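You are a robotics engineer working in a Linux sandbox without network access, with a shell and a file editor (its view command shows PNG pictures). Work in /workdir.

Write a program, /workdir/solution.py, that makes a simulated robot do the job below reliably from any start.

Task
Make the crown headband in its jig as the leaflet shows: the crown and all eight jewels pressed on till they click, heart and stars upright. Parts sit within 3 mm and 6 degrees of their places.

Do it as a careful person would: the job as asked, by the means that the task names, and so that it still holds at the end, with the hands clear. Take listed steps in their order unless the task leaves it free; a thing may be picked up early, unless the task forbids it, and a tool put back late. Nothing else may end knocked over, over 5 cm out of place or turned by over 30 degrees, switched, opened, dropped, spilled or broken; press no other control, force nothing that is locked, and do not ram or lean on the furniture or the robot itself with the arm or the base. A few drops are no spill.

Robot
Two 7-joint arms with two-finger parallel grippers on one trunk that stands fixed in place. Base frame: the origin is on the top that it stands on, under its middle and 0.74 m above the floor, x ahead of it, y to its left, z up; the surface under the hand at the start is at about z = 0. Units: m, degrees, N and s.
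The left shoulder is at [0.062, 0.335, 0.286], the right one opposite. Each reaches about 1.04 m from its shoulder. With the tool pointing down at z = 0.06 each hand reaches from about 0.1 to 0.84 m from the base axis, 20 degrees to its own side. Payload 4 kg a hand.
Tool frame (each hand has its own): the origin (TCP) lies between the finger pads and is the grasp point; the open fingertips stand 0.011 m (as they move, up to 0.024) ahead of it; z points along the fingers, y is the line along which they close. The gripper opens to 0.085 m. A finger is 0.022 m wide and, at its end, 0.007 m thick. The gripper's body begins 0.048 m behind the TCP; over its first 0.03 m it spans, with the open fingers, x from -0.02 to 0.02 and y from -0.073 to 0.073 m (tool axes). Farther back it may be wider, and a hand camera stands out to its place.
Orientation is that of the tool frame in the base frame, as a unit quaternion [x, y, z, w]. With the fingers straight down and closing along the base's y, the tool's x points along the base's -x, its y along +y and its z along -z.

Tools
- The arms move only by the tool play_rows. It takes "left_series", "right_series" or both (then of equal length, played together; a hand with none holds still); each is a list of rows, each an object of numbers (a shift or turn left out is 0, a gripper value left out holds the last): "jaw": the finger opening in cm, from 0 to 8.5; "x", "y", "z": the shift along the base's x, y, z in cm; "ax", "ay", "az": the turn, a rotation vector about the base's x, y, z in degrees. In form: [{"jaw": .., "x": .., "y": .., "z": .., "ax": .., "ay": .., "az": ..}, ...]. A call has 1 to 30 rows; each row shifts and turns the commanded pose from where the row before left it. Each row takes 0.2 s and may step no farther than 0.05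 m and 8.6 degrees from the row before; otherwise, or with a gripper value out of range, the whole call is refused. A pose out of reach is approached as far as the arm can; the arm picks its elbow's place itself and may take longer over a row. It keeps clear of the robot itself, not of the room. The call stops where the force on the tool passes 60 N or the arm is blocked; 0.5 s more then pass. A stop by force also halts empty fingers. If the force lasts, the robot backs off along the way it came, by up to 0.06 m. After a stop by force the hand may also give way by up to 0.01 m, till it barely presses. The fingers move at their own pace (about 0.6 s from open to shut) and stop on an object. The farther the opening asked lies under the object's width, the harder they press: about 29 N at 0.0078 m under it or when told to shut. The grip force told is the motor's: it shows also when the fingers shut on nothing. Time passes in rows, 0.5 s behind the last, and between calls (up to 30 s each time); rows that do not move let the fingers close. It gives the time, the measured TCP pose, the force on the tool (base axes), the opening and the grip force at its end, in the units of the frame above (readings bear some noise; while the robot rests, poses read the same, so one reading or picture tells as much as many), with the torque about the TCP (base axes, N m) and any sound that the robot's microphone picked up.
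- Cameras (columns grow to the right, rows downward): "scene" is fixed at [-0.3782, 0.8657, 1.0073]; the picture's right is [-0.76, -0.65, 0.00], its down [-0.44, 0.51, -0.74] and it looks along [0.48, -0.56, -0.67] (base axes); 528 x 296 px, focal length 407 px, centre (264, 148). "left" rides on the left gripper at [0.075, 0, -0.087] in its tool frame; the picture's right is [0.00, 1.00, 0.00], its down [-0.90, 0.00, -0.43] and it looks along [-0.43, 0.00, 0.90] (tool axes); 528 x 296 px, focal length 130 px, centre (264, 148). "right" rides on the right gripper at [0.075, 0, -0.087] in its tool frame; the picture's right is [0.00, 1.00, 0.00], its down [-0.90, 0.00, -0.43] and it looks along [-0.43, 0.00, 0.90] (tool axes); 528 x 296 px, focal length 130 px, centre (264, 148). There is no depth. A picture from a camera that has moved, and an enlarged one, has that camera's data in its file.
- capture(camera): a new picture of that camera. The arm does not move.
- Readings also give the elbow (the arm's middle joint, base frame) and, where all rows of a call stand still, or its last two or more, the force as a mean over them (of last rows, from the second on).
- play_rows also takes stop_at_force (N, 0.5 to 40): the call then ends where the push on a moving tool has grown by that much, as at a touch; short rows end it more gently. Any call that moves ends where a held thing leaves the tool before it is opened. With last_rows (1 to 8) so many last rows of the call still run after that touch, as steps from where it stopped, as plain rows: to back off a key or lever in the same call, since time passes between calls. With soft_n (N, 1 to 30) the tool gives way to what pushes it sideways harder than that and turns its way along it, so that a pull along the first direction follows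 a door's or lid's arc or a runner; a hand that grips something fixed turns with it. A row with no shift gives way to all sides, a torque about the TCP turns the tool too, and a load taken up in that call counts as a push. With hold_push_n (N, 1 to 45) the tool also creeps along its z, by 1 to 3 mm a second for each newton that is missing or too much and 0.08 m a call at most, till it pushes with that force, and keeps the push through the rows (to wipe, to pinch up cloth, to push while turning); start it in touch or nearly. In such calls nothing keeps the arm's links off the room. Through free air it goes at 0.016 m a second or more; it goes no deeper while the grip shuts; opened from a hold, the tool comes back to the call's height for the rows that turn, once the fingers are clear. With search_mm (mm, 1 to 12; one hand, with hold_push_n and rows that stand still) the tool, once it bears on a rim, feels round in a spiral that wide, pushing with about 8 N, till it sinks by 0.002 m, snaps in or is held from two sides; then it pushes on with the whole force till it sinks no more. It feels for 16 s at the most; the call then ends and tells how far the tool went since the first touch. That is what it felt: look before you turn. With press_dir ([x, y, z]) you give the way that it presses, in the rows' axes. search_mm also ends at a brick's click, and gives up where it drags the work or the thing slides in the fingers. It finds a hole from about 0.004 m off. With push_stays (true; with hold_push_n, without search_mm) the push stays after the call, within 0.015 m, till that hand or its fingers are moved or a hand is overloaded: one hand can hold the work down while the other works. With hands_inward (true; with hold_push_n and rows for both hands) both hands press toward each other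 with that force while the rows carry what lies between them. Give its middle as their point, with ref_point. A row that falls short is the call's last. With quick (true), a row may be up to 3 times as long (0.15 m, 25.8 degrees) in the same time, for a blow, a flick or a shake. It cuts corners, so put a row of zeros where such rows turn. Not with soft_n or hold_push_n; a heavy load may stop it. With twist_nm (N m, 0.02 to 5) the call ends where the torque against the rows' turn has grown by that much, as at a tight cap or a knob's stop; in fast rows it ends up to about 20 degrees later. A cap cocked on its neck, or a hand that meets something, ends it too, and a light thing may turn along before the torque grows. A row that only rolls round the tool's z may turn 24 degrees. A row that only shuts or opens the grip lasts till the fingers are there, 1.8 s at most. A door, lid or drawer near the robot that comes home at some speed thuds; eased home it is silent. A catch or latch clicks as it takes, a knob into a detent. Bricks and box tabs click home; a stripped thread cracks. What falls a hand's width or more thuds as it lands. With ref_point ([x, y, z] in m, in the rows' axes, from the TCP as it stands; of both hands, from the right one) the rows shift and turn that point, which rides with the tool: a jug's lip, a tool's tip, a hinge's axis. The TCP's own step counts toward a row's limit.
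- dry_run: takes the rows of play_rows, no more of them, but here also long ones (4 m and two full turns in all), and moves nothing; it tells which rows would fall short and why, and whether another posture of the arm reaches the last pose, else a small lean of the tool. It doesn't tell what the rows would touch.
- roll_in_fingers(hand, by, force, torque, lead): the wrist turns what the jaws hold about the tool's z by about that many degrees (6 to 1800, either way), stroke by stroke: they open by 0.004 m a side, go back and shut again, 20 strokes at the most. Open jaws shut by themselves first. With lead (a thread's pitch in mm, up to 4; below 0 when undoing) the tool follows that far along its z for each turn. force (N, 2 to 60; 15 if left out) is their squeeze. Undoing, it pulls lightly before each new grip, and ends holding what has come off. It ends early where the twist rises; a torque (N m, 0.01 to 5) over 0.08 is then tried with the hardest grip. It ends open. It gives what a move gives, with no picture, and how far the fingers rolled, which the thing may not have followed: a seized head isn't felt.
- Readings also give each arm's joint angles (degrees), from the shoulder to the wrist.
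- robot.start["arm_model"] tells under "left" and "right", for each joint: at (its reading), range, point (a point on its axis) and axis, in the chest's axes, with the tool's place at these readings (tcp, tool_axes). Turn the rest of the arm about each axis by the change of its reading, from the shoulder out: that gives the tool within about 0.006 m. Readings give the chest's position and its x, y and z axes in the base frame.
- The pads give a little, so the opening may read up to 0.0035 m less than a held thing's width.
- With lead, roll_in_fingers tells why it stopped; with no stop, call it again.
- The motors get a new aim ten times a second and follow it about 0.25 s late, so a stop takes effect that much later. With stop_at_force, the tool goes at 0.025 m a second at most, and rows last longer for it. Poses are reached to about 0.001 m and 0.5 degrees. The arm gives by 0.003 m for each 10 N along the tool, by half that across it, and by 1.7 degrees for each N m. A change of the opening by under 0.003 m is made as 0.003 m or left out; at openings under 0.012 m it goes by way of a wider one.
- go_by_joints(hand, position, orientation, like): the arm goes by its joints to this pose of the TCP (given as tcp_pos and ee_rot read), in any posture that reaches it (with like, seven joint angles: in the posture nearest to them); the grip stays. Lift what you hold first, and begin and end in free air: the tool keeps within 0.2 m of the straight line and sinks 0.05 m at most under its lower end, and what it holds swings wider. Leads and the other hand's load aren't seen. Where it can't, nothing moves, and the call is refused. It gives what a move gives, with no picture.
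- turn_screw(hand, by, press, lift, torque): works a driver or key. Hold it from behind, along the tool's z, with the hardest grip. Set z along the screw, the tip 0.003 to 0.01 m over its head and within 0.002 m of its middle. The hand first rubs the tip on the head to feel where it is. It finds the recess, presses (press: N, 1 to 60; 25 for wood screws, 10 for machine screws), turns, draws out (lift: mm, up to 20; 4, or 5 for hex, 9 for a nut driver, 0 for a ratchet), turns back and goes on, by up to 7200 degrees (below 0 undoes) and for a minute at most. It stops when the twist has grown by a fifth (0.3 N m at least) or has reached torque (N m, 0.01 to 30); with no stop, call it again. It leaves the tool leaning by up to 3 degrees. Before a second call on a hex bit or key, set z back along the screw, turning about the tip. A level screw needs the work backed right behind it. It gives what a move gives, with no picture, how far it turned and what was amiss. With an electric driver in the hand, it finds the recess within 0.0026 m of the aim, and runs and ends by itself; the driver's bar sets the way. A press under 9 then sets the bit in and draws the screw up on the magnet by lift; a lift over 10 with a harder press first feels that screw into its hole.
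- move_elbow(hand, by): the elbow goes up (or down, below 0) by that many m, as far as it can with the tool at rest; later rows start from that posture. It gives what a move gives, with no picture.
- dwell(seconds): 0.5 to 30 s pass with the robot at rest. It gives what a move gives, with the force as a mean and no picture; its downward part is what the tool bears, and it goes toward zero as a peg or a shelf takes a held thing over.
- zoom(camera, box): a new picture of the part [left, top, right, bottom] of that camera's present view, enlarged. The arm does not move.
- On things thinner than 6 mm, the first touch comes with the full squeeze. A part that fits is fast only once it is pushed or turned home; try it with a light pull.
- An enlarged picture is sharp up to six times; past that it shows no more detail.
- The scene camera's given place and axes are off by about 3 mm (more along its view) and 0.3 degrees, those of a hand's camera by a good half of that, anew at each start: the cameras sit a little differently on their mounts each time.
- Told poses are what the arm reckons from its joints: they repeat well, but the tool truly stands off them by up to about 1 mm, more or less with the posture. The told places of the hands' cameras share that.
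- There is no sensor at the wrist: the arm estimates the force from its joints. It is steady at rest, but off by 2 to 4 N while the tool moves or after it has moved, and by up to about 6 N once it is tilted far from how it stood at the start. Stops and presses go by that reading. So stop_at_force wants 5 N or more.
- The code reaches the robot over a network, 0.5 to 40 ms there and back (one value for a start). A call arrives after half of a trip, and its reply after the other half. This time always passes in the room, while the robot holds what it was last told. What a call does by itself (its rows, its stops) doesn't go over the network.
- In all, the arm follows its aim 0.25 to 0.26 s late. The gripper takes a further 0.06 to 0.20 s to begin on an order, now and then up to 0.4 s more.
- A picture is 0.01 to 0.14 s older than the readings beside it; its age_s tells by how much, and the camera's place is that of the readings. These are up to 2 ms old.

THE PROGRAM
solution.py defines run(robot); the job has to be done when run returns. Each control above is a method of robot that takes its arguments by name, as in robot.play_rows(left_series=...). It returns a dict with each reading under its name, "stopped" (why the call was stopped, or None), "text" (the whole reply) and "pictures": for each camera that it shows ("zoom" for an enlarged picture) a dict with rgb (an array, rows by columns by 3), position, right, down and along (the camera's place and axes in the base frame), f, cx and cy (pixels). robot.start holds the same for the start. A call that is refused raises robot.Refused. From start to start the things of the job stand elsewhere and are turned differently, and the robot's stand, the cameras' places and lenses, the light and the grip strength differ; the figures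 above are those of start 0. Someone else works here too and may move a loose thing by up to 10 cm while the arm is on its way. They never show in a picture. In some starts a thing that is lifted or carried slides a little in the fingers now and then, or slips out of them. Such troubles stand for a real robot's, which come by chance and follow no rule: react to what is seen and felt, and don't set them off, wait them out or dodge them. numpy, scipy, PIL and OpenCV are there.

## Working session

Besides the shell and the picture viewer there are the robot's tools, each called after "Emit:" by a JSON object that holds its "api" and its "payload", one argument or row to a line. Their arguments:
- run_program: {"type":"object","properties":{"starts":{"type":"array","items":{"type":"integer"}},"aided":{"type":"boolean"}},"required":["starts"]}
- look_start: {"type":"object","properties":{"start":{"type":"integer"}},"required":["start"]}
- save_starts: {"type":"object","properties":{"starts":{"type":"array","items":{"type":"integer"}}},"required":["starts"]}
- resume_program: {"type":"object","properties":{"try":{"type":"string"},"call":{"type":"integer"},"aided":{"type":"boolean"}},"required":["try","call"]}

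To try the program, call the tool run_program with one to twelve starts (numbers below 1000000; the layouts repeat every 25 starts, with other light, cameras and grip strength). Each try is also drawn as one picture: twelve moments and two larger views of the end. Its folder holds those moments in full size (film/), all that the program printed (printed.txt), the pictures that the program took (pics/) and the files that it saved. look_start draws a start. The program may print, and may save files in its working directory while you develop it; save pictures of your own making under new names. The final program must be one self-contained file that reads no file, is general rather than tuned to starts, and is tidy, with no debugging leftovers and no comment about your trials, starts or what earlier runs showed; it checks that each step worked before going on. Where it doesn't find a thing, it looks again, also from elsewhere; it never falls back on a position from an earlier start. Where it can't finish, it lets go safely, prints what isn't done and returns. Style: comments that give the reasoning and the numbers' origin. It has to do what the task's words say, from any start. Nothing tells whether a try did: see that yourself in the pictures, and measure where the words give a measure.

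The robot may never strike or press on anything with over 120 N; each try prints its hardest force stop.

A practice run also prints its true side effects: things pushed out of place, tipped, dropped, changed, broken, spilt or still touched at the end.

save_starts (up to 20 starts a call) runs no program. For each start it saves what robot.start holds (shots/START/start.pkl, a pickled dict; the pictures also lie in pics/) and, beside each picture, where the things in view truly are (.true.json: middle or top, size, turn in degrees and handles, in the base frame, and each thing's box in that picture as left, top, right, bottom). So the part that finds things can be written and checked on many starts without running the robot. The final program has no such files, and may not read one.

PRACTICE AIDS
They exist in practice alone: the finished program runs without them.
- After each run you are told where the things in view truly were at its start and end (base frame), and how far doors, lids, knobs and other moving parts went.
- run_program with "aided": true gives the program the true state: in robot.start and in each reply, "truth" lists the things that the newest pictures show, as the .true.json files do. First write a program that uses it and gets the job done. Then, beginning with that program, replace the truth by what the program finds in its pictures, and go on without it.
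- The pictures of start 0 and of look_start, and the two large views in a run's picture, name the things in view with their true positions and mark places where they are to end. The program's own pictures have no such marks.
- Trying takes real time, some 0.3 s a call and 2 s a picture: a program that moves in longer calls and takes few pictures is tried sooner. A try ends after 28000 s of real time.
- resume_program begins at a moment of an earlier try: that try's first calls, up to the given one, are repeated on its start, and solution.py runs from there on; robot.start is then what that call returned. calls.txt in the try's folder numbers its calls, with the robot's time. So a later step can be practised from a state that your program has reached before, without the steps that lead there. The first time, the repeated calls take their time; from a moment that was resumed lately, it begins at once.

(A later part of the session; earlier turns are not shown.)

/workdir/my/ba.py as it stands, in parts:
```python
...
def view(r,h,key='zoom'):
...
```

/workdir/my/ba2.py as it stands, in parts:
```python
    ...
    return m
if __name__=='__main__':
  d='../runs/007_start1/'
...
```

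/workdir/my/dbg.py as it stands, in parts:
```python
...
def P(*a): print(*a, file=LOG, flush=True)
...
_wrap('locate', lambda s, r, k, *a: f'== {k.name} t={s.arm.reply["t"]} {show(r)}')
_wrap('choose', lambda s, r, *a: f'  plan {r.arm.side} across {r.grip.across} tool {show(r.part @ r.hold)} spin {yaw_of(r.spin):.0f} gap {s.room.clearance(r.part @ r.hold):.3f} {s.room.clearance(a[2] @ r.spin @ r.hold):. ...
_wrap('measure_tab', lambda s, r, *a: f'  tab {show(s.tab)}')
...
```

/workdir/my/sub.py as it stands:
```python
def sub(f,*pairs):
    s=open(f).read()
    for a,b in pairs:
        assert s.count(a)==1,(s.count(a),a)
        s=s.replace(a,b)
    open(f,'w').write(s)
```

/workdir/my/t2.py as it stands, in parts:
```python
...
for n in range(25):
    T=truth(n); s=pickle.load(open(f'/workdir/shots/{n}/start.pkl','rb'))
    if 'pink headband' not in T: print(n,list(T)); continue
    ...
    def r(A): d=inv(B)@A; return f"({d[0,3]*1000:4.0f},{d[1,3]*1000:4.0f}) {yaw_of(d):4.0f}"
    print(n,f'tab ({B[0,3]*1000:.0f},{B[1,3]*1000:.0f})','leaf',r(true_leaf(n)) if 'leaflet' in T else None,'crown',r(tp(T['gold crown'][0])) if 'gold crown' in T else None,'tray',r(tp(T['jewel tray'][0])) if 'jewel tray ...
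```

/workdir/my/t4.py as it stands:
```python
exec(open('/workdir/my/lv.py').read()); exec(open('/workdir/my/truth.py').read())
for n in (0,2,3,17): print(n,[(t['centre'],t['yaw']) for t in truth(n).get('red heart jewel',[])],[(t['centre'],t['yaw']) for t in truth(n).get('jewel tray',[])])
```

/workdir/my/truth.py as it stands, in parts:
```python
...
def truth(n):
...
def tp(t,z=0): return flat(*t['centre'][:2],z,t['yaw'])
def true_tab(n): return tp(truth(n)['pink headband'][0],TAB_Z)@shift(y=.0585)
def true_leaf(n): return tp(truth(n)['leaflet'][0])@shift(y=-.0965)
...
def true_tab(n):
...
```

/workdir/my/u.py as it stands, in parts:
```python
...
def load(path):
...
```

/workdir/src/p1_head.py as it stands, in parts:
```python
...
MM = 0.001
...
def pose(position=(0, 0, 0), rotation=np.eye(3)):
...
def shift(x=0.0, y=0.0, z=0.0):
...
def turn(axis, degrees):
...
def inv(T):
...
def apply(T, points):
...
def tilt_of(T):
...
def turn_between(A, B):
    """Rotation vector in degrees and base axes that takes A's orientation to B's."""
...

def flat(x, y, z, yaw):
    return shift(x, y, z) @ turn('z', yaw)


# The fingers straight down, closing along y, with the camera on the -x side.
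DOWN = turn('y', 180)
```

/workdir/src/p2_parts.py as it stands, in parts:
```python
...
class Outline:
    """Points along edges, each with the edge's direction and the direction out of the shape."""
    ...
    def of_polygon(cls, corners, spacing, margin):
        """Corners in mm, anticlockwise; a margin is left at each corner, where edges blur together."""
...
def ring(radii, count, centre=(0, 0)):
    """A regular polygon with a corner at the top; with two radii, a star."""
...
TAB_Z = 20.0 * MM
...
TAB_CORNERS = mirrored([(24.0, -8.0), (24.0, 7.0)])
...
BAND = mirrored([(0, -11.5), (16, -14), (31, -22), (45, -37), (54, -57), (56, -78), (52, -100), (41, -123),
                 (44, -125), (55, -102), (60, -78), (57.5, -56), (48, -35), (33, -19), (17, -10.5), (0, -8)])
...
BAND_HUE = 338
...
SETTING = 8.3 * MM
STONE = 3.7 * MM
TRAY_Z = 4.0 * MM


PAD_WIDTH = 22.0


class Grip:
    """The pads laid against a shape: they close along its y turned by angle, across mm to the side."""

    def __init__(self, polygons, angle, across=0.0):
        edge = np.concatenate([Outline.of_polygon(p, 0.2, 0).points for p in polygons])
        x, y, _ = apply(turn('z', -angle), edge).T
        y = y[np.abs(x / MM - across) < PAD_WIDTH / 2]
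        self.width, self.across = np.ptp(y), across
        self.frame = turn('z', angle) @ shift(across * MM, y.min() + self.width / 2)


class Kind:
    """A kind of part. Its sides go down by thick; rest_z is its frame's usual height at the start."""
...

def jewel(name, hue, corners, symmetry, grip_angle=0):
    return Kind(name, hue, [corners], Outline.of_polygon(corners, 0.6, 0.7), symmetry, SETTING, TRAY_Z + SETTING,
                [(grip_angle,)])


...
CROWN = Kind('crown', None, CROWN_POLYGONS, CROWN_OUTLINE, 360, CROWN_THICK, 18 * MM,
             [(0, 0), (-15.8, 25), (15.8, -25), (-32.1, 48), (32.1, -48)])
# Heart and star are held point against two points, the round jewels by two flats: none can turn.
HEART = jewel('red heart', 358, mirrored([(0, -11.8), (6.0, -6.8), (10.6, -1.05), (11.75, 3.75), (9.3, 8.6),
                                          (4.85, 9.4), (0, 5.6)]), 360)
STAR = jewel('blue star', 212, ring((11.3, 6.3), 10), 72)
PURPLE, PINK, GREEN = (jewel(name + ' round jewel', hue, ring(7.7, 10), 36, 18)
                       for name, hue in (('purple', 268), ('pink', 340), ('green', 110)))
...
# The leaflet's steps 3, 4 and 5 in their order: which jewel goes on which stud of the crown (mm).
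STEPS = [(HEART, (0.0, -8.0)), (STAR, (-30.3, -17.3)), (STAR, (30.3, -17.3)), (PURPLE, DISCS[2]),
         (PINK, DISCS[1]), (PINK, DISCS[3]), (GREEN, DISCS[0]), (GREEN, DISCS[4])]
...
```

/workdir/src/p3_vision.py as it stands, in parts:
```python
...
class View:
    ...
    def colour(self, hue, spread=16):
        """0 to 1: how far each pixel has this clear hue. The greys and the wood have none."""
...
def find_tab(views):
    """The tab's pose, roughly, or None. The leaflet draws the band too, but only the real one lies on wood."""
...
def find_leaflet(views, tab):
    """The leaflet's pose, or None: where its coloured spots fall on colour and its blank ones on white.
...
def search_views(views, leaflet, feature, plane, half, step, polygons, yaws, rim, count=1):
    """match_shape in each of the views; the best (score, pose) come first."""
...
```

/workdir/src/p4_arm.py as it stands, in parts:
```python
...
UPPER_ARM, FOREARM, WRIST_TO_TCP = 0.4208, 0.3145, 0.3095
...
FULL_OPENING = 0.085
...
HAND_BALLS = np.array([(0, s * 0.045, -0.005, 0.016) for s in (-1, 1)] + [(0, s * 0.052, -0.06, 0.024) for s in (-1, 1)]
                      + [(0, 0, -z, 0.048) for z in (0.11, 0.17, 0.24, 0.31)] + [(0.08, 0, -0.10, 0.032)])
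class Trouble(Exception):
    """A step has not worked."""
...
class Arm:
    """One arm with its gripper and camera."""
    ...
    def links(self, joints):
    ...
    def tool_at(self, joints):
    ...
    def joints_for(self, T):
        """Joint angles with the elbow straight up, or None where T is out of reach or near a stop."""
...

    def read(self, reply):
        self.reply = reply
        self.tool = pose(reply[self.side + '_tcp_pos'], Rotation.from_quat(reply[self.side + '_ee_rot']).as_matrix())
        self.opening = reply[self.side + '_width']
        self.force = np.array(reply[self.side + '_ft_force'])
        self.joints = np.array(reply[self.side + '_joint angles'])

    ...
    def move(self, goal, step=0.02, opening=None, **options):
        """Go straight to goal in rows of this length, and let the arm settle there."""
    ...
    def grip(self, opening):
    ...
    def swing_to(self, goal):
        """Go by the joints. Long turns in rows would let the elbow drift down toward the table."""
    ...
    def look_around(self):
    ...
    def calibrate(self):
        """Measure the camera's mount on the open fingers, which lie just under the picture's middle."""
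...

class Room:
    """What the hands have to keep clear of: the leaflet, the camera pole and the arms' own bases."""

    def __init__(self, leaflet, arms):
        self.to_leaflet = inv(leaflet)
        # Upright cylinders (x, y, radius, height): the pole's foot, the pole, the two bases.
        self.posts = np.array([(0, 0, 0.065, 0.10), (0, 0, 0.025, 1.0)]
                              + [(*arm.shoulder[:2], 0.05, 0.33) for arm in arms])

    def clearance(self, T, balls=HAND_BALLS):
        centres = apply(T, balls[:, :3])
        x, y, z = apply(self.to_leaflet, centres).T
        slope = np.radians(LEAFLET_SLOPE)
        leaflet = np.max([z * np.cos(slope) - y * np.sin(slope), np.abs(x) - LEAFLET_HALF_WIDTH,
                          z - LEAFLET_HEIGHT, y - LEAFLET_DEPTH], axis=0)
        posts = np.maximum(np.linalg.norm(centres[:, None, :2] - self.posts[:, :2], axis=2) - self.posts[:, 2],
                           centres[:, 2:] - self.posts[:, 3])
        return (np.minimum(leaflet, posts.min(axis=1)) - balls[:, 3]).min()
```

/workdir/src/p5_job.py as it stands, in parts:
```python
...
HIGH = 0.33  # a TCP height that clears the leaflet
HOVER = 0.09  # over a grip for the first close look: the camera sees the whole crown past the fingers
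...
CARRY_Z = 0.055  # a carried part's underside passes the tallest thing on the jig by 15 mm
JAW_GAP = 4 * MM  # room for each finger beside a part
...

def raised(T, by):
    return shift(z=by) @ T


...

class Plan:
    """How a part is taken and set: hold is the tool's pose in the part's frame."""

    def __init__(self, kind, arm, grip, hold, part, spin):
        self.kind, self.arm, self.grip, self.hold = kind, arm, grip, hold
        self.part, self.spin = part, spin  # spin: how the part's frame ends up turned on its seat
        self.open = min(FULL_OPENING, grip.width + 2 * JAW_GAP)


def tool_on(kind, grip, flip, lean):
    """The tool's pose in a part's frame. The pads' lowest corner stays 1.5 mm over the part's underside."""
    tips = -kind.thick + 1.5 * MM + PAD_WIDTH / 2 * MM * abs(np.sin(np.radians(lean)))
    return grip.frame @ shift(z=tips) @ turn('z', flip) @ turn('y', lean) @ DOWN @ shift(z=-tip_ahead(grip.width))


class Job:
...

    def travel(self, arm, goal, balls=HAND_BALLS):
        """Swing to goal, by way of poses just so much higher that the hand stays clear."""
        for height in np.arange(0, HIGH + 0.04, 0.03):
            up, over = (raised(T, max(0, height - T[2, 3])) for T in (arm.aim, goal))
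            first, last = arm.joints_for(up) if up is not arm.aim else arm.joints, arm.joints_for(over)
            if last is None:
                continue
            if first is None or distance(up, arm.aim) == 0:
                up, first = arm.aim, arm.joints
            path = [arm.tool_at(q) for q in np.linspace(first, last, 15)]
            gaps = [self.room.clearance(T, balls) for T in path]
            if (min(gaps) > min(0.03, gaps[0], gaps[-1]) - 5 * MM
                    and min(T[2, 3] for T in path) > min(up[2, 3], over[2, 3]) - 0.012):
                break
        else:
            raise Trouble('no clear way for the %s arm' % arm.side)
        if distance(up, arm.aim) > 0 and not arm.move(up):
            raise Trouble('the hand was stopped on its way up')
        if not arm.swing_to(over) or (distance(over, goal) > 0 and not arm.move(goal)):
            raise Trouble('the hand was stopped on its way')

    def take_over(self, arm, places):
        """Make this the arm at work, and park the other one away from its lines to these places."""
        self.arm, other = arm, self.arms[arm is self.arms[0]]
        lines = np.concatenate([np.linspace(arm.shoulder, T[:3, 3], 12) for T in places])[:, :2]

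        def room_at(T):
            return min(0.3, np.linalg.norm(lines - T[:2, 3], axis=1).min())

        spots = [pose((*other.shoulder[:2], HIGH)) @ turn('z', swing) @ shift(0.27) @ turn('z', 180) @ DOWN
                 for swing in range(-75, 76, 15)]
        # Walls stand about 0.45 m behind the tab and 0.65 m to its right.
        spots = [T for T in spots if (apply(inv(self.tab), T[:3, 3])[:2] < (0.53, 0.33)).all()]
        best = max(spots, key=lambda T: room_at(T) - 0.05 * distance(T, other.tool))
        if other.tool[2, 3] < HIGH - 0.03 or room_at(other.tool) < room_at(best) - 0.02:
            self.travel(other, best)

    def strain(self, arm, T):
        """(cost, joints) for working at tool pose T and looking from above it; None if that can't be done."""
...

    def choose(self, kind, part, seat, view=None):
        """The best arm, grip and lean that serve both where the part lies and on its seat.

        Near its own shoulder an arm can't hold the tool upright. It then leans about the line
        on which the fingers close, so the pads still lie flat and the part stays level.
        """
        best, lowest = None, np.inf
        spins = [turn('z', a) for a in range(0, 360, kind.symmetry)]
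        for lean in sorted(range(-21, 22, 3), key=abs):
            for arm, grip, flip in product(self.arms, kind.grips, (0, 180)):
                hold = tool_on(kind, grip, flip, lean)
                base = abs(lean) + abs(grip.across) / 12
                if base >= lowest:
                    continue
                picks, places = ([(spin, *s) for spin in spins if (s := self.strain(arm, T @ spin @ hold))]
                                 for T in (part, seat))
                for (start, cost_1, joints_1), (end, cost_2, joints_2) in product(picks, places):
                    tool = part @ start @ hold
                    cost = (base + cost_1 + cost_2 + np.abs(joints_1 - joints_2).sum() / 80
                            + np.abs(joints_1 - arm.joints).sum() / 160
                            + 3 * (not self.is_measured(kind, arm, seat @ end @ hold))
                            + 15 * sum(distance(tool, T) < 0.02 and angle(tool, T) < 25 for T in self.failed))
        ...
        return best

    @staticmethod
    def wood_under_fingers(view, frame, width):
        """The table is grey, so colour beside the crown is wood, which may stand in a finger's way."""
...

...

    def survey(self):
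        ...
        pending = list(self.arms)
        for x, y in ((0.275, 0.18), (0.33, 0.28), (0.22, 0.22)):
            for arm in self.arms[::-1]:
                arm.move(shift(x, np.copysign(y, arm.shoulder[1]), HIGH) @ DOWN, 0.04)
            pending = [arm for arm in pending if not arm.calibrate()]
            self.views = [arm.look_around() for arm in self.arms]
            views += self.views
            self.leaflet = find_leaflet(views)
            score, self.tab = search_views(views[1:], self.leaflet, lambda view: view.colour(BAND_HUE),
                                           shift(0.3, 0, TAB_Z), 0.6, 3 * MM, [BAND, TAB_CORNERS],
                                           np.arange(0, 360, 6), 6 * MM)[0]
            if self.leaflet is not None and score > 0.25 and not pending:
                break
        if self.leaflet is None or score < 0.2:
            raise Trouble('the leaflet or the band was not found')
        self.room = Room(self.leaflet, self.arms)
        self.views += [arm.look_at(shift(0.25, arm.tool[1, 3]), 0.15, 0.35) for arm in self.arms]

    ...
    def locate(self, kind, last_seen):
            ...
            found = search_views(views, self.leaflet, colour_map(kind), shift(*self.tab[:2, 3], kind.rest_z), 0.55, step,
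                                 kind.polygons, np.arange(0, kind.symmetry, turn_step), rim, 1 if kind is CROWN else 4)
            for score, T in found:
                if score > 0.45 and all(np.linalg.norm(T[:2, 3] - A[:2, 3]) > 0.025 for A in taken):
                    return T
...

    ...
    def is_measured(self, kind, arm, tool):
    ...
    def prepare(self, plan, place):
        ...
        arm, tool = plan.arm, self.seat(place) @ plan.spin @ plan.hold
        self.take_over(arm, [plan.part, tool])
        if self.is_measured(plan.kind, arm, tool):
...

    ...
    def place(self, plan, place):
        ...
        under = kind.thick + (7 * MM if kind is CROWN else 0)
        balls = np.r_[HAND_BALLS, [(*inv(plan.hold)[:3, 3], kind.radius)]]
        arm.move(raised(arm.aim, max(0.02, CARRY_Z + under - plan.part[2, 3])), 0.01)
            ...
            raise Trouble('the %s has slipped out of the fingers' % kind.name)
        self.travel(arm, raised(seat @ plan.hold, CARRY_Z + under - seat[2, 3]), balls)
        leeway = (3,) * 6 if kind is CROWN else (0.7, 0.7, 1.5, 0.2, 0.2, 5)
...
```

```bash
cd /workdir && python3 - <<'E'
import sys; sys.path.insert(0,'my')
from sub import sub
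sub('src/p2_parts.py',
('''PAD_WIDTH = 22.0


class Grip:
    """The pads laid against a shape: they close along its y turned by angle, across mm to the side."""

    def __init__(self, polygons, angle, across=0.0):''','''class Grip:
    """The pads laid against a shape: they close along its y turned by angle, across mm to the side."""

    def __init__(self, polygons, angle, across=0.0, cost=0.0):'''),
('''TRAY_Z = 4.0 * MM

''','''TRAY_Z = 4.0 * MM
PAD_WIDTH, PAD_THICK = 22.0 * MM, 8.0 * MM
'''),
("y = y[np.abs(x / MM - across) < PAD_WIDTH / 2]","y = y[np.abs(x - across * MM) < PAD_WIDTH / 2]"),
("self.width, self.across = np.ptp(y), across","self.width, self.cost = np.ptp(y), cost"),
('''def jewel(name, hue, corners, symmetry, grip_angle=0):
    return Kind(name, hue, [corners], Outline.of_polygon(corners, 0.6, 0.7), symmetry, SETTING, TRAY_Z + SETTING,
                [(grip_angle,)])''','''def jewel(name, hue, corners, symmetry, grips):
    return Kind(name, hue, [corners], Outline.of_polygon(corners, 0.6, 0.7), symmetry, SETTING, TRAY_Z + SETTING, grips)'''),
("[(0, 0), (-15.8, 25), (15.8, -25), (-32.1, 48), (32.1, -48)])","[(0, 0, 0), (-15.8, 25, 2), (15.8, -25, 2), (-32.1, 48, 4), (32.1, -48, 4)])"),
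("# Heart and star are held point against two points, the round jewels by two flats: none can turn.","# The jewels are held point against two points, or by a flat: either way they can't turn."),
("(4.85, 9.4), (0, 5.6)]), 360)","(4.85, 9.4), (0, 5.6)]), 360, [(0,), (51.3, 0, 6), (-51.3, 0, 6)])"),
("ring((11.3, 6.3), 10), 72)","ring((11.3, 6.3), 10), 72, [(0,)])"),
("ring(7.7, 10), 36, 18)","ring(7.7, 10), 36, [(18,)])"),
("(STAR, (-30.3, -17.3)), (STAR, (30.3, -17.3))","(STAR, (-30.0, -17.1)), (STAR, (30.0, -17.1))"),
)
sub('src/p4_arm.py',
('''    def read(self, reply):''','''    def lifted(self, T, height):
        """T raised to this height, or as near to it as the arm reaches."""
        for rise in np.arange(height - T[2, 3], 0.005, -0.015):
            if self.joints_for(raised(T, rise)) is not None:
                return raised(T, rise)
        return T

    def read(self, reply):'''),
('''    """What the hands have to keep clear of: the leaflet, the camera pole and the arms' own bases."""

    def __init__(self, leaflet, arms):
        self.to_leaflet = inv(leaflet)
''','''    """What the hands have to keep clear of: the leaflet, the walls, the camera pole and the arms' own bases."""

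    # The jig stands square on a bench in a corner. Pictures put the walls this far right of its tab and behind it.
    WALLS = np.array([0.66, 0.42])

    def __init__(self, tab, leaflet, arms):
        self.to_tab, self.to_leaflet = inv(tab), inv(leaflet)
'''),
('''        return (np.minimum(leaflet, posts.min(axis=1)) - balls[:, 3]).min()''','''        walls = self.WALLS - apply(self.to_tab, centres)[:, :2]
        return (np.c_[leaflet, posts, walls].min(axis=1) - balls[:, 3]).min()
'''),
)
sub('src/p1_head.py',
('''def flat(x, y, z, yaw):
    return shift(x, y, z) @ turn('z', yaw)
''','''def flat(x, y, z, yaw):
    return shift(x, y, z) @ turn('z', yaw)


def raised(T, by):
    return shift(z=by) @ T


def distance(A, B):
    return np.linalg.norm(A[:3, 3] - B[:3, 3])


def angle(A, B):
    return np.linalg.norm(turn_between(A, B))
'''))
s=open('src/p5_job.py').read()
a=s.index('def raised(T, by):'); b=s.index('class Plan:'); s=s[:a]+s[b:]
a=s.index('    def travel('); b=s.index('    def take_over(')
s=s[:a]+'''    def route(self, arm, goal, balls):
        """The poses of the best way to goal: straight up, then one or two swings by the joints."""
        start_gap, goal_gap = (self.room.clearance(T, balls) for T in (arm.aim, goal))
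        best, lowest = None, np.inf
        for detour, height in product([None] + [(0.07, 0), (-0.07, 0), (0, 0.07), (0, -0.07)], np.arange(0, 0.37, 0.03)):
            cost = max(0, height - min(arm.aim[2, 3], goal[2, 3])) + 0.15 * (detour is not None)
            if cost >= lowest:
                continue
            up, over = arm.lifted(arm.aim, height), arm.lifted(goal, height)
            stops, joints = [up, over], [arm.joints if up is arm.aim else arm.joints_for(up), arm.joints_for(over)]
            if detour and joints[1] is not None:
                stops.insert(1, shift(*detour) @ arm.tool_at(np.mean(joints, axis=0)))
                joints.insert(1, arm.joints_for(stops[1]))
            if any(q is None for q in joints):
                continue
            path = [arm.tool_at(q) for a, b in zip(joints, joints[1:]) for q in np.linspace(a, b, 15)]
            gaps = np.array([self.room.clearance(T, balls) for T in path])
            sag = min(up[2, 3], over[2, 3]) - min(T[2, 3] for T in path)
            # The room is known to about 1 cm; each centimetre under three is worth rising by 10 cm.
            cost += 10 * max(0, 0.03 - gaps.min()) + 10 * np.maximum(0, 0.03 - gaps).mean()
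            if cost < lowest and sag < 0.012 and gaps.min() > min(0.008, start_gap, goal_gap) - 4 * MM:
                best, lowest = stops, cost
        if best is None:
            raise Trouble('no clear way for the %s arm' % arm.side)
        return best

    def travel(self, arm, goal, balls=HAND_BALLS):
        up, *swings = self.route(arm, goal, balls)
        if not ((up is arm.aim or arm.move(up)) and all(arm.swing_to(T) for T in swings)
                and (swings[-1] is goal or arm.move(goal))):
            raise Trouble('the hand was stopped on its way')

'''+s[b:]
open('src/p5_job.py','w').write(s)
sub('src/p5_job.py',
('''        # Walls stand about 0.45 m behind the tab and 0.65 m to its right.
        spots = [T for T in spots if (apply(inv(self.tab), T[:3, 3])[:2] < (0.53, 0.33)).all()]
''','''        spots = [T for T in spots if self.room.clearance(T) > 0.03 and other.joints_for(T) is not None]
'''),
("lowest corner stays 1.5 mm over","lowest corner stays 2 mm over"),
("-kind.thick + 1.5 * MM + PAD_WIDTH / 2 * MM * abs","-kind.thick + 2 * MM + PAD_WIDTH / 2 * abs"),
("base = abs(lean) + abs(grip.across) / 12","base = abs(lean) + grip.cost"),
('''                picks, places = ([(spin, *s) for spin in spins if (s := self.strain(arm, T @ spin @ hold))]
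                                 for T in (part, seat))
''','''                free = [spin for spin in spins if self.fingers_fit(seat @ spin @ grip.frame, grip.width)]
                picks, places = ([(spin, *s) for spin in choice if (s := self.strain(arm, T @ spin @ hold))]
                                 for T, choice in ((part, spins), (seat, free)))
'''),
('''    @staticmethod
    def wood_under_fingers''','''    def fingers_fit(self, frame, width):
        """Whether the fingers, leaning and opened again, stay clear of the jewels that are on."""
        room = (PAD_WIDTH / 2 + 4 * MM, width / 2 + JAW_GAP + PAD_THICK + 1 * MM)
        return not any((np.abs(apply(inv(frame) @ self.crown @ place, kind.outline.points)[:, :2]) < room).all(axis=1).any()
                       for kind, place in self.done)

    @staticmethod
    def wood_under_fingers'''),
('''        for x, y in ((0.275, 0.18), (0.33, 0.28), (0.22, 0.22)):
            for arm in self.arms[::-1]:
                arm.move(shift(x, np.copysign(y, arm.shoulder[1]), HIGH) @ DOWN, 0.04)
            pending = [arm for arm in pending if not arm.calibrate()]
            self.views = [arm.look_around() for arm in self.arms]
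            views += self.views
            self.leaflet = find_leaflet(views)
            score, self.tab = search_views(views[1:], self.leaflet, lambda view: view.colour(BAND_HUE),
                                           shift(0.3, 0, TAB_Z), 0.6, 3 * MM, [BAND, TAB_CORNERS],
                                           np.arange(0, 360, 6), 6 * MM)[0]
            if self.leaflet is not None and score > 0.25 and not pending:
                break
        if self.leaflet is None or score < 0.2:
            raise Trouble('the leaflet or the band was not found')
        self.room = Room(self.leaflet, self.arms)
''','''        # The walls aren't known yet, so the hands stay close in front of the trunk.
        for x, y, z in ((0.275, 0.17, HIGH), (0.24, 0.14, HIGH + 0.04), (0.22, 0.2, HIGH)):
            for arm in self.arms[::-1]:
                if not arm.move(shift(x, np.copysign(y, arm.shoulder[1]), z) @ DOWN, 0.04):
                    raise Trouble('the hand was stopped on its way to look around')
            pending = [arm for arm in pending if not arm.calibrate()]
            self.views = [arm.look_around() for arm in self.arms]
            views += self.views
            self.tab = find_tab(views[1:])
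            self.leaflet = None if self.tab is None else find_leaflet(views, self.tab)
            if self.leaflet is not None and not pending:
                break
        if self.leaflet is None:
            raise Trouble('the band and the leaflet were not both found')
        self.room = Room(self.tab, self.leaflet, self.arms)
'''),
("rim, 1 if kind is CROWN else 4)\n            for score, T in found:\n                if score > 0.45 and","rim, 1 if kind is CROWN else 12)\n            for score, T in found:\n                # From afar, bits of the pink band pass for red or pink jewels.\n                from_band = -cv2.pointPolygonTest(BAND.astype(np.float32), tuple((inv(self.tab) @ T)[:2, 3] / MM), True)\n                needed = 0.8 if kind in (HEART, PINK) and from_band < 16 else 0.45\n                if score > needed and"),
("balls = np.r_[HAND_BALLS, [(*inv(plan.hold)[:3, 3], kind.radius)]]","balls = plan.balls()"),
('''        self.open = min(FULL_OPENING, grip.width + 2 * JAW_GAP)
''','''        self.open = min(FULL_OPENING, grip.width + 2 * JAW_GAP)

    def balls(self):
        """The hand with the part in it."""
        rim = apply(inv(self.hold), self.kind.outline.points[::6])
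        return np.r_[HAND_BALLS, np.c_[rim, np.full(len(rim), self.kind.thick)]]
'''),
)
E
sed -i 's/across {r.grip.across}/across {r.kind.grips.index(r.grip)}/' my/dbg.py
cat > my/h.py <<'E'
# offline planning harness
import glob,pickle,sys,time,os
exec(''.join(open(f).read() for f in sorted(glob.glob('/workdir/src/p[1-5]*.py'))))
from PIL import Image
exec(open('/workdir/my/truth.py').read())
np.set_printoptions(suppress=True,linewidth=200,precision=2)
class R: pass
def mv(self,goal,*a,**k):
    self.aim=self.tool=goal; q=self.joints_for(goal)
    if q is None: STAT['unreach']=STAT.get('unreach',0)+1
    else: self.joints=q
    return True
Arm.move=mv; Arm.swing_to=mv
_route=Job.route
def route(self,arm,goal,balls):
    st=_route(self,arm,goal,balls); js=[arm.joints if st[0] is arm.aim else arm.joints_for(st[0])]+[arm.joints_for(T) for T in st[1:]]
    path=[arm.tool_at(q) for a,b in zip(js,js[1:]) for q in np.linspace(a,b,40)]
    g=min(self.room.clearance(T,balls) for T in path); STAT['gap']=min(STAT.get('gap',1),g)
    if len(st)>2: STAT['detour']=STAT.get('detour',0)+1
    if balls is not HAND_BALLS: STAT['carry']=max(STAT.get('carry',0),max(T[2,3] for T in path))
    o=self.arms[arm is self.arms[0]]
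    def pts(a,q):
        L=a.links(q); e=apply(L[2],a.points[3]); w=apply(a.tool_at(q),(0,0,-WRIST_TO_TCP)); t=a.tool_at(q)
        return np.r_[np.linspace(a.shoulder,e,8),np.linspace(e,w,8),apply(t,HAND_BALLS[:,:3])]
    po=pts(o,o.joints); STAT['arms']=min(STAT.get('arms',1),min(np.linalg.norm(pts(arm,q)[:,None]-po,axis=2).min() for a,b in zip(js,js[1:]) for q in np.linspace(a,b,10)))
    return st
Job.route=route
def sim(n,rng=None):
    global STAT; STAT={}
    r=R(); r.start=pickle.load(open(f'/workdir/shots/{n}/start.pkl','rb')); j=Job(r); T=truth(n)
    j.tab=true_tab(n); j.leaflet=true_leaf(n); j.room=Room(j.tab,j.leaflet,j.arms)
    for a in j.arms: a.move(shift(.275,np.copysign(.17,a.shoulder[1]),HIGH)@DOWN)
    crown=tp(T['gold crown'][0],.018) if 'gold crown' in T else flat(.094,-.122,.018,70)
    tray=tp(T['jewel tray'][0]) if 'jewel tray' in T else flat(.161,-.143,0,-85)
    offs=[(0,0),(-.05,.05),(.05,-.05),(0,.05),(.05,0),(-.05,0),(.05,.05),(-.05,-.05)]; out=[]
    def jit(P):
        if rng is None: return P
        for _ in range(100):
            a=rng.uniform(0,6.28); Q=shift(*(rng.uniform(.03,.1)*np.array([np.cos(a),np.sin(a)])))@P@turn('z',rng.uniform(-180,180))
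            x,y=(inv(j.tab)@Q)[:2,3]
            if j.room.clearance(Q,np.array([[0,0,0,.07 if P is crown else .015]]))>0 and (abs(x)>(.14 if P is crown else .09) or y>.12) and y>-.25: return Q
        return P
    for k,(kind,xy) in enumerate([(CROWN,None)]+STEPS):
        place=None if xy is None else shift(xy[0]*MM,xy[1]*MM,SETTING)
        part=jit(crown if xy is None else tray@flat(*offs[k-1],kind.rest_z,25+(k>1)*17*k))
        try:
            seat=j.seat(place); p=j.choose(kind,part,seat); a=p.arm; tool=seat@p.spin@p.hold
            j.take_over(a,[p.part,tool])
            if not j.is_measured(kind,a,tool): j.travel(a,raised(tool,HOVER)); j.measured_from=(a,tool)
            j.travel(a,raised(p.part@p.hold,HOVER)); a.move(p.part@p.hold); under=kind.thick+(.007 if kind is CROWN else 0)
            a.move(raised(a.aim,max(.02,CARRY_Z+under-p.part[2,3]))); j.travel(a,raised(tool,CARRY_Z+under-seat[2,3]),p.balls()); a.move(raised(tool,HOVER))
            out.append(f"{a.side[0]}{kind.grips.index(p.grip)}/{180-tilt_of(tool):.0f}/{min(j.room.clearance(p.part@p.hold),j.room.clearance(tool))*1000:.0f}")
        except Trouble as e: out.append('!'+str(e)[:9]+str((part[:2,3]*1000).round()))
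        if place is None: j.crown=seat
        else: j.done.append((kind,place))
    print(n,*out,{k:round(float(v),3) for k,v in STAT.items()},flush=True)
if __name__=='__main__':
    seed=int(sys.argv[1])
    for n in (map(int,sys.argv[2:]) if sys.argv[2:] else range(25)): sim(n,np.random.default_rng(seed*100+n) if seed else None)
E
export OMP_NUM_THREADS=1; time (python3 my/h.py 0 $(seq 0 12) > /tmp/h0 2>&1 & python3 my/h.py 0 $(seq 13 24) > /tmp/h1 2>&1; wait); cat /tmp/h0 /tmp/h1
```

```text
0 r3/9/59 r0/0/53 r0/0/65 r0/6/81 r0/0/90 r0/3/86 r0/0/57 r0/0/58 r0/0/44 {'gap': 0.043, 'arms': 0.15, 'carry': 0.085}
1 l0/0/38 r0/3/126 r0/6/80 r0/0/127 r0/0/92 r0/0/109 r0/0/97 r0/3/104 r0/0/107 {'gap': 0.029, 'arms': 0.129, 'carry': 0.082}
2 r0/0/47 l0/0/44 l0/0/56 l0/0/21 l0/0/55 l0/0/43 l0/0/85 l0/3/47 l0/0/41 {'gap': 0.019, 'arms': 0.116, 'carry': 0.083}
3 r0/0/36 l0/0/96 l0/0/87 l0/0/43 l0/0/71 l0/0/75 l0/0/54 l0/3/86 l0/0/32 {'gap': 0.035, 'arms': 0.136, 'carry': 0.082}
4 l0/0/40 r0/3/64 r0/6/67 r0/0/75 r0/0/33 r0/0/38 r0/0/51 r0/3/34 r0/0/65 {'gap': 0.038, 'arms': 0.159, 'carry': 0.082}
5 l0/0/35 r0/3/75 r0/6/87 r0/0/82 r0/0/37 r0/0/47 r0/0/49 r0/3/70 r0/0/66 {'gap': 0.027, 'arms': 0.139, 'detour': 2.0, 'carry': 0.082}
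6 r0/0/48 l0/0/85 l0/0/69 l0/0/52 l0/0/49 l0/0/57 l0/0/64 r0/0/70 l0/0/88 {'gap': 0.031, 'arms': 0.148, 'carry': 0.081}
7 l0/0/31 r0/3/84 r0/6/89 r0/0/95 r0/0/49 r0/0/55 r0/0/65 r0/3/71 r0/0/81 {'gap': 0.025, 'arms': 0.126, 'carry': 0.082}
8 l0/0/35 r0/3/82 r0/6/88 r0/0/91 r0/0/42 r0/0/49 r0/0/61 r0/3/71 r0/0/77 {'gap': 0.029, 'arms': 0.13, 'carry': 0.082}
9 l0/0/41 r0/3/65 r0/6/74 r0/0/73 r0/0/38 r0/0/47 r0/0/52 r0/3/59 r0/0/69 {'gap': 0.031, 'arms': 0.138, 'detour': 2.0, 'carry': 0.082}
10 r1/0/30 r0/3/95 r0/6/107 r0/0/102 r0/0/57 r0/0/68 r0/0/85 r0/3/90 r0/0/85 {'gap': 0.053, 'arms': 0.228, 'carry': 0.082}
11 l2/0/36 r0/3/49 r0/6/64 r0/0/54 r0/0/46 r0/0/36 r0/0/34 r0/3/40 r0/0/47 {'gap': 0.026, 'arms': 0.125, 'carry': 0.159}
12 l2/0/36 r0/3/127 r0/6/133 r0/0/139 r0/0/100 r0/0/108 r0/0/115 r0/3/130 r0/0/145 {'gap': 0.032, 'arms': 0.132, 'carry': 0.082}
13 l2/0/38 r1/6/111 r0/12/115 r0/9/115 r0/0/72 r0/3/89 r0/0/94 r0/6/84 r0/0/109 {'gap': 0.031, 'arms': 0.157, 'carry': 0.083}
14 l0/0/5 r0/3/78 r0/6/77 r0/0/86 r0/0/39 r0/0/47 r0/0/53 r0/3/71 r0/0/83 {'gap': 0.029, 'arms': 0.086, 'carry': 0.306}
15 l0/0/56 r0/3/80 r0/6/86 r0/0/90 r0/0/40 r0/0/47 r0/0/61 r0/3/68 r0/0/76 {'gap': 0.028, 'arms': 0.14, 'detour': 2.0, 'carry': 0.082}
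16 r0/0/40 l0/0/89 l0/0/85 l0/0/49 l0/0/74 l0/0/63 l0/0/64 l0/3/93 l0/0/20 {'gap': 0.032, 'arms': 0.139, 'carry': 0.082}
17 r0/0/41 l0/0/50 l0/0/70 l0/0/24 l0/0/73 l0/0/68 l0/0/93 l0/0/66 l0/0/50 {'gap': 0.023, 'arms': 0.121, 'carry': 0.083}
18 l2/0/24 r0/3/88 r0/6/96 r0/0/96 r0/0/51 r0/0/59 r0/0/82 r0/3/80 r0/0/81 {'gap': 0.026, 'arms': 0.076, 'carry': 0.307}
19 l0/0/55 r0/3/113 r0/6/118 r0/0/124 r0/0/73 r0/0/79 r0/0/90 r0/3/99 r0/0/120 {'gap': 0.035, 'arms': 0.146, 'carry': 0.082}
20 l0/0/46 r0/3/69 r0/6/81 r0/0/69 r0/0/34 r0/0/51 r0/0/40 r0/3/67 r0/0/50 {'gap': 0.025, 'arms': 0.141, 'carry': 0.126}
21 l0/0/43 r0/3/124 r0/6/112 r0/0/122 r0/0/84 r0/0/96 r0/0/95 r0/3/61 r0/0/101 {'gap': 0.028, 'arms': 0.138, 'carry': 0.082}
22 l0/0/65 r0/3/91 r0/6/101 r0/0/98 r0/0/52 r0/0/76 r0/0/65 r0/3/86 r0/0/81 {'gap': 0.035, 'arms': 0.161, 'carry': 0.082}
23 l0/0/58 r0/3/109 r0/6/129 r0/0/111 r0/0/70 r0/0/85 r0/0/89 r0/3/106 r0/0/98 {'gap': 0.051, 'arms': 0.169, 'carry': 0.082}
24 l0/0/31 r0/3/90 r0/6/97 r0/0/99 r0/0/51 r0/0/69 r0/0/77 r0/3/81 r0/0/96 {'gap': 0.026, 'arms': 0.145, 'carry': 0.082}
real	0m9.866s
user	0m19.110s
sys	0m0.152s
```

```bash
cd /workdir && python3 - <<'E'
import sys; sys.path.insert(0,'my')
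from sub import sub
sub('src/p5_job.py',
('''        start_gap, goal_gap = (self.room.clearance(T, balls) for T in (arm.aim, goal))
''','''        # The room is known to about 1 cm, so 3 cm are wanted, unless an end of the way has less.
        wanted = min(0.03, *(self.room.clearance(T, balls) for T in (arm.aim, goal)))
'''),
('''            # The room is known to about 1 cm; each centimetre under three is worth rising by 10 cm.
            cost += 10 * max(0, 0.03 - gaps.min()) + 10 * np.maximum(0, 0.03 - gaps).mean()
            if cost < lowest and sag < 0.012 and gaps.min() > min(0.008, start_gap, goal_gap) - 4 * MM:
''','''            cost += 10 * max(0, wanted - gaps.min())
            if cost < lowest and sag < 0.012 and gaps.min() > min(0.008, wanted) - 4 * MM:
'''),
("+ 0.15 * (detour is not None)","+ 0.05 * (detour is not None)"))
sub('my/h.py',("return np.r_[np.linspace(a.shoulder,e,8),","return np.r_[np.linspace(a.shoulder,e,8)[2:],"))
E
cat > my/hh.sh <<'E'
export OMP_NUM_THREADS=1; cd /workdir; (python3 my/h.py $1 $(seq 0 12) > /tmp/h0 2>&1 & python3 my/h.py $1 $(seq 13 24) > /tmp/h1 2>&1; wait); cat /tmp/h0 /tmp/h1
E
bash my/hh.sh 0 | sed 's/ .*{/ {/' | tr '\n' ' ' | tr -d "'"; echo; for s in 1 2 3; do bash my/hh.sh $s | grep -E "!|unreach|'arms': 0.(0|10)|'gap': (-|0.00)|'carry': 0.[23]"; done
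```

```text
0 {gap: 0.043, arms: 0.15, carry: 0.085} 1 {gap: 0.029, arms: 0.188, carry: 0.082} 2 {gap: 0.019, arms: 0.116, carry: 0.083} 3 {gap: 0.035, arms: 0.147, carry: 0.082} 4 {gap: 0.042, arms: 0.211, detour: 1.0, carry: 0.082} 5 {gap: 0.027, arms: 0.144, detour: 2.0, carry: 0.082} 6 {gap: 0.031, arms: 0.153, carry: 0.081} 7 {gap: 0.025, arms: 0.167, detour: 1.0, carry: 0.082} 8 {gap: 0.027, arms: 0.19, detour: 1.0, carry: 0.082} 9 {gap: 0.031, arms: 0.177, detour: 2.0, carry: 0.082} 10 {gap: 0.053, arms: 0.228, carry: 0.082} 11 {gap: 0.026, arms: 0.139, detour: 2.0, carry: 0.082} 12 {gap: 0.032, arms: 0.189, carry: 0.082} 13 {gap: 0.031, arms: 0.2, carry: 0.083} 14 {gap: 0.008, arms: 0.162, detour: 1.0, carry: 0.082} 15 {gap: 0.028, arms: 0.177, detour: 2.0, carry: 0.082} 16 {gap: 0.032, arms: 0.165, carry: 0.082} 17 {gap: 0.023, arms: 0.126, carry: 0.083} 18 {gap: 0.023, arms: 0.178, detour: 3.0, carry: 0.082} 19 {gap: 0.038, arms: 0.207, detour: 1.0, carry: 0.082} 20 {gap: 0.025, arms: 0.141, carry: 0.126} 21 {gap: 0.028, arms: 0.138, carry: 0.082} 22 {gap: 0.035, arms: 0.208, carry: 0.082} 23 {gap: 0.051, arms: 0.221, carry: 0.082} 24 {gap: 0.026, arms: 0.146, detour: 1.0, carry: 0.082} 
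2 r0/0/39 l0/0/59 l0/0/40 l0/0/23 l0/6/55 r0/3/34 l0/0/4 l0/0/31 l0/0/10 {'gap': 0.003, 'arms': 0.102, 'carry': 0.12}
9 l0/0/36 r0/3/65 r0/6/74 r0/0/73 r0/0/38 r0/0/47 r0/3/51 r0/3/41 r0/0/69 {'gap': 0.03, 'arms': 0.037, 'detour': 2.0, 'carry': 0.301}
3 r0/0/31 l0/0/45 l0/0/98 l0/12/-5 l0/0/77 l0/0/11 l0/0/64 l0/3/89 l0/0/30 {'gap': -0.007, 'arms': 0.117, 'carry': 0.085}
6 r0/0/43 r0/0/79 r0/0/80 l0/0/82 l0/0/46 l0/0/31 l0/0/62 l0/3/78 l0/0/11 {'gap': 0.029, 'arms': 0.103, 'carry': 0.082}
22 l0/0/27 r0/3/91 r0/6/103 r0/0/98 r0/0/53 r0/0/64 r0/0/66 r0/3/86 r0/0/86 {'gap': 0.005, 'arms': 0.196, 'carry': 0.082}
2 r0/0/57 l0/0/41 l0/0/78 l0/9/68 l0/0/59 l0/6/-5 l0/0/56 l0/0/51 l0/3/-4 {'gap': -0.006, 'arms': 0.1, 'carry': 0.084}
4 l0/0/40 r0/3/64 r0/6/67 r0/0/75 r0/0/33 r0/0/31 r0/0/44 r0/3/34 r0/3/57 {'gap': 0.016, 'arms': 0.058, 'detour': 2.0, 'carry': 0.128}
5 l1/0/27 r0/3/75 r0/6/87 r0/0/82 r0/0/38 r0/0/48 r0/0/65 r0/3/70 r0/0/66 {'gap': 0.004, 'arms': 0.078, 'detour': 2.0, 'carry': 0.082}
11 l2/0/36 r0/3/49 r0/6/40 r0/0/54 r0/0/46 r0/0/59 r0/0/57 r0/3/31 r0/0/36 {'gap': 0.028, 'arms': 0.181, 'detour': 1.0, 'carry': 0.233}
16 r0/0/35 l0/0/37 l0/0/30 l0/0/1 l0/0/79 l0/0/84 l0/0/5 l0/3/96 l0/0/68 {'gap': -0.0, 'arms': 0.106, 'carry': 0.082}
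17 r0/0/69 l0/0/64 l0/0/37 l0/9/23 l0/0/56 l0/0/10 l0/0/89 l0/0/61 l0/0/15 {'gap': 0.008, 'arms': 0.103, 'carry': 0.084}
```

```bash
cd /workdir && python3 - <<'E'
import sys; sys.path.insert(0,'my')
from sub import sub
sub('src/p4_arm.py',
('''    def lifted(self, T, height):''','''    def body(self, T, joints, hand=HAND_BALLS):
        """The arm as balls in the base frame, with its tool at T. The links are 9 cm thick."""
        swing, lift = (self.signs * joints)[:2]
        elbow = self.shoulder + apply(turn('z', swing) @ turn('y', lift), (0, 0, UPPER_ARM))
        links = np.r_[np.linspace(self.shoulder, elbow, 8)[3:], np.linspace(elbow, apply(T, (0, 0, -WRIST_TO_TCP)), 7)[1:-1]]
        return np.r_[np.c_[links, np.full(len(links), 0.045)], np.c_[apply(T, hand[:, :3]), hand[:, 3]]]

    def lifted(self, T, height):'''),
('''    def clearance(self, T, balls=HAND_BALLS):
        centres = apply(T, balls[:, :3])
''','''    def clearance(self, balls):
        centres = balls[:, :3]
'''),
('''class Room:
    """What the hands''','''def gap_between(some, others):
    """The narrowest gap between two sets of balls."""
    return (np.linalg.norm(some[:, None, :3] - others[:, :3], axis=2) - some[:, 3:] - others[:, 3]).min()


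class Room:
    """What the arms'''),
("the camera pole and the arms' own bases","the camera pole and their own bases"))
s=open('src/p5_job.py').read()
a=s.index('    def route('); b=s.index('    def choose(')
s=s[:a]+'''    def other(self, arm):
        return self.arms[arm is self.arms[0]]

    def route(self, arm, goal, hand):
        """The poses of the best way to goal: straight up, then one or two swings by the joints."""
        other = self.other(arm).body(self.other(arm).tool, self.other(arm).joints)

        def gap(T, joints):
            body = arm.body(T, joints, hand)
            return min(self.room.clearance(body), gap_between(body, other))

        if arm.joints_for(goal) is None:
            raise Trouble('the %s arm does not reach there' % arm.side)
        # The room is known to about 1 cm, so 3 cm are wanted, unless an end of the way has less.
        wanted = min(0.03, gap(arm.aim, arm.joints), gap(goal, arm.joints_for(goal)))
        best, lowest = None, np.inf
        for detour, height in product([None, (0.07, 0), (-0.07, 0), (0, 0.07), (0, -0.07)], np.arange(0, 0.37, 0.03)):
            cost = max(0, height - min(arm.aim[2, 3], goal[2, 3])) + 0.05 * (detour is not None)
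            if cost >= lowest:
                continue
            up, over = arm.lifted(arm.aim, height), arm.lifted(goal, height)
            stops, joints = [up, over], [arm.joints if up is arm.aim else arm.joints_for(up), arm.joints_for(over)]
            if detour:
                stops.insert(1, shift(*detour) @ arm.tool_at(np.mean(joints, axis=0)))
                joints.insert(1, arm.joints_for(stops[1]))
                if joints[1] is None:
                    continue
            path = [(arm.tool_at(q), q) for a, b in zip(joints, joints[1:]) for q in np.linspace(a, b, 15)]
            least = min(gap(T, q) for T, q in path)
            sag = min(up[2, 3], over[2, 3]) - min(T[2, 3] for T, _ in path)
            cost += 10 * max(0, wanted - least)
            if cost < lowest and sag < 0.012 and least > min(0.008, wanted) - 4 * MM:
                best, lowest = stops, cost
        if best is None:
            raise Trouble('no clear way for the %s arm' % arm.side)
        return best

    def travel(self, arm, goal, hand=HAND_BALLS):
        up, *swings = self.route(arm, goal, hand)
        if not ((up is arm.aim or arm.move(up)) and all(arm.swing_to(T) for T in swings)
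                and (swings[-1] is goal or arm.move(goal))):
            raise Trouble('the hand was stopped on its way')

    def take_over(self, arm, tools):
        """Make this the arm at work, and park the other one clear of its way between these tool poses."""
        self.arm, other = arm, self.other(arm)
        joints = [arm.joints_for(T) for T in tools]
        swept = np.concatenate([arm.body(arm.tool_at(q), q) for q in np.linspace(joints[0], joints[-1], 5)])
        now = arm.body(arm.tool, arm.joints)
        spots = []
        for swing in range(-75, 76, 15):
            T = pose((*other.shoulder[:2], HIGH)) @ turn('z', swing) @ shift(0.27) @ turn('z', 180) @ DOWN
            body = other.body(T, other.joints_for(T))
            if self.room.clearance(body) > 0.03 and gap_between(body, now) > 0.03:
                spots.append((min(0.15, gap_between(body, swept)) - 0.05 * distance(T, other.tool), T))
        room, best = max(spots, key=lambda spot: spot[0], default=(0, None))
        if best is not None and (other.tool[2, 3] < HIGH - 0.03
                                 or gap_between(other.body(other.tool, other.joints), swept) < room - 0.02):
            self.travel(other, best)

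    def strain(self, arm, T):
        """(cost, joints) for working at tool pose T and looking from above it; None if that can't be done."""
        joints = arm.joints_for(T)
        if joints is None or arm.joints_for(raised(T, HOVER)) is None:
            return None
        gap = self.room.clearance(arm.body(T, joints))
        # One unit of cost is worth a degree of lean.
        return (400 * max(0, 0.03 - gap) + max(0, joints[3] - 140), joints) if gap > -0.01 else None

'''+s[b:]
open('src/p5_job.py','w').write(s)
sub('src/p5_job.py',("self.take_over(arm, [plan.part, tool])","self.take_over(arm, [plan.part @ plan.hold, tool])"),
("    def balls(self):","    def hand(self):"),("        balls = plan.balls()\n",""),("CARRY_Z + under - seat[2, 3]), balls)","CARRY_Z + under - seat[2, 3]), plan.hand())"))
sub('my/h.py',("g=min(self.room.clearance(T,balls) for T in path)","g=min(self.room.clearance(arm.body(arm.tool_at(q),q,balls)) for a,b in zip(js,js[1:]) for q in np.linspace(a,b,40))"),
("j.room.clearance(Q,np.array([[0,0,0,.07 if P is crown else .015]]))","j.room.clearance(np.array([[*Q[:3,3],.07 if P is crown else .015]]))"),
("[p.part,tool]","[p.part@p.hold,tool]"),("p.balls()","p.hand()"),
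("min(j.room.clearance(p.part@p.hold),j.room.clearance(tool))","min(j.room.clearance(a.body(X,a.joints_for(X))) for X in (p.part@p.hold,tool))"))
sub('my/dbg.py',("gap {s.room.clearance(r.part @ r.hold):.3f} {s.room.clearance(a[2] @ r.spin @ r.hold):.3f}","gap {[round(s.room.clearance(r.arm.body(T, r.arm.joints_for(T))) * 1000) for T in (r.part @ r.hold, a[2] @ r.spin @ r.hold)]}"))
E
time bash my/hh.sh 0 | awk '{printf "%s %s ", $1,$2; for(i=11;i<=NF;i++) printf "%s ",$i}' | tr -d "'"; echo; for s in 1 2 3; do bash my/hh.sh $s | grep -E "!|unreach|'arms': 0.(0|10)|'gap': (-|0.00)|'carry': 0.[23]|Error"; done
```

```text
0 r3/9/48 {gap: 0.035, arms: 0.153, carry: 0.085} 1 l0/0/38 {gap: 0.029, arms: 0.191, carry: 0.082} 2 r0/0/42 {gap: 0.026, arms: 0.136, carry: 0.083} 3 r0/0/36 {gap: 0.025, arms: 0.149, carry: 0.082} 4 l0/0/40 {gap: 0.035, arms: 0.211, detour: 1.0, carry: 0.082} 5 l4/0/30 {gap: 0.026, arms: 0.153, detour: 2.0, carry: 0.083} 6 r0/0/46 {gap: 0.031, arms: 0.158, carry: 0.081} 7 l0/0/31 {gap: 0.025, arms: 0.17, detour: 1.0, carry: 0.082} 8 l0/0/35 {gap: 0.027, arms: 0.193, detour: 1.0, carry: 0.082} 9 l2/0/29 {gap: 0.034, arms: 0.179, detour: 3.0, carry: 0.082} 10 r1/0/30 {gap: 0.053, arms: 0.228, carry: 0.082} 11 l0/0/25 {gap: 0.03, arms: 0.16, detour: 2.0, carry: 0.082} 12 l2/0/36 {gap: 0.032, arms: 0.192, carry: 0.082} 13 l2/0/38 {gap: 0.031, arms: 0.203, carry: 0.083} 14 l0/0/3 {gap: 0.002, arms: 0.164, carry: 0.082} 15 l0/0/35 {gap: 0.028, arms: 0.18, detour: 2.0, carry: 0.082} 16 r0/0/40 {gap: 0.03, arms: 0.172, carry: 0.082} 17 r0/0/41 {gap: 0.023, arms: 0.126, carry: 0.083} 18 l0/0/9 {gap: 0.009, arms: 0.169, detour: 1.0, carry: 0.082} 19 l0/0/45 {gap: 0.035, arms: 0.21, detour: 1.0, carry: 0.082} 20 l0/0/33 {gap: 0.025, arms: 0.147, carry: 0.126} 21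 l0/0/35 {gap: 0.028, arms: 0.144, carry: 0.082} 22 l0/0/39 {gap: 0.035, arms: 0.211, carry: 0.082} 23 l0/0/47 {gap: 0.035, arms: 0.223, carry: 0.082} 24 l0/0/20 {gap: 0.019, arms: 0.149, detour: 1.0, carry: 0.082} 
2 r0/0/36 l0/0/46 l0/0/40 l0/0/23 l0/6/52 r0/3/34 l0/0/4 l0/0/31 l0/0/10 {'gap': 0.003, 'arms': 0.111, 'carry': 0.12}
5 l3/0/7 r0/3/46 r0/6/63 r0/0/53 r0/0/37 r0/0/53 r0/0/49 r0/3/53 r0/0/66 {'gap': 0.006, 'arms': 0.133, 'detour': 1.0, 'carry': 0.084}
21 l2/0/6 r0/3/44 r0/6/48 r0/0/50 r0/0/56 r0/0/57 r0/0/66 r0/3/46 r0/0/60 {'gap': 0.005, 'arms': 0.122, 'detour': 2.0, 'carry': 0.082}
3 r0/0/31 l0/0/27 l0/0/41 l0/12/-5 l0/0/39 l0/0/11 l0/0/57 l0/3/39 l0/0/30 {'gap': -0.007, 'arms': 0.117, 'carry': 0.085}
6 r0/0/43 r0/0/51 r0/0/46 l0/0/62 l0/0/40 l0/0/31 l0/0/50 l0/3/50 l0/3/17 {'gap': 0.016, 'arms': 0.103, 'carry': 0.082}
11 l0/0/2 r0/3/49 r0/6/39 r0/0/43 r0/0/46 r0/0/36 r0/0/34 r0/3/35 r0/0/47 {'gap': 0.001, 'arms': 0.153, 'detour': 4.0, 'carry': 0.125}
22 l0/0/27 r0/3/36 r0/6/47 r0/0/56 r0/0/46 r0/0/47 r0/0/51 r0/3/46 r0/0/59 {'gap': 0.005, 'arms': 0.199, 'carry': 0.082}
2 r0/0/46 l0/0/41 l0/0/44 l0/9/54 l0/0/48 l0/6/-5 l0/0/43 l0/0/51 l0/3/-4 {'gap': -0.006, 'arms': 0.103, 'carry': 0.084}
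11 l2/0/36 r0/3/49 r0/6/40 r0/0/36 r0/0/46 r0/0/41 r0/0/57 r0/3/31 r0/0/36 {'gap': 0.028, 'arms': 0.183, 'detour': 1.0, 'carry': 0.233}
16 r0/0/35 l0/0/34 l0/0/30 l0/0/1 l0/0/55 l0/0/46 l0/0/5 l0/3/57 l0/0/43 {'gap': -0.0, 'arms': 0.108, 'carry': 0.082}
17 r0/0/52 l0/0/64 l0/0/37 l0/9/23 l0/0/52 l0/0/10 l0/0/44 l0/0/61 l0/0/15 {'gap': 0.008, 'arms': 0.115, 'carry': 0.084}
real	0m16.438s
user	0m31.153s
sys	0m0.107s
```

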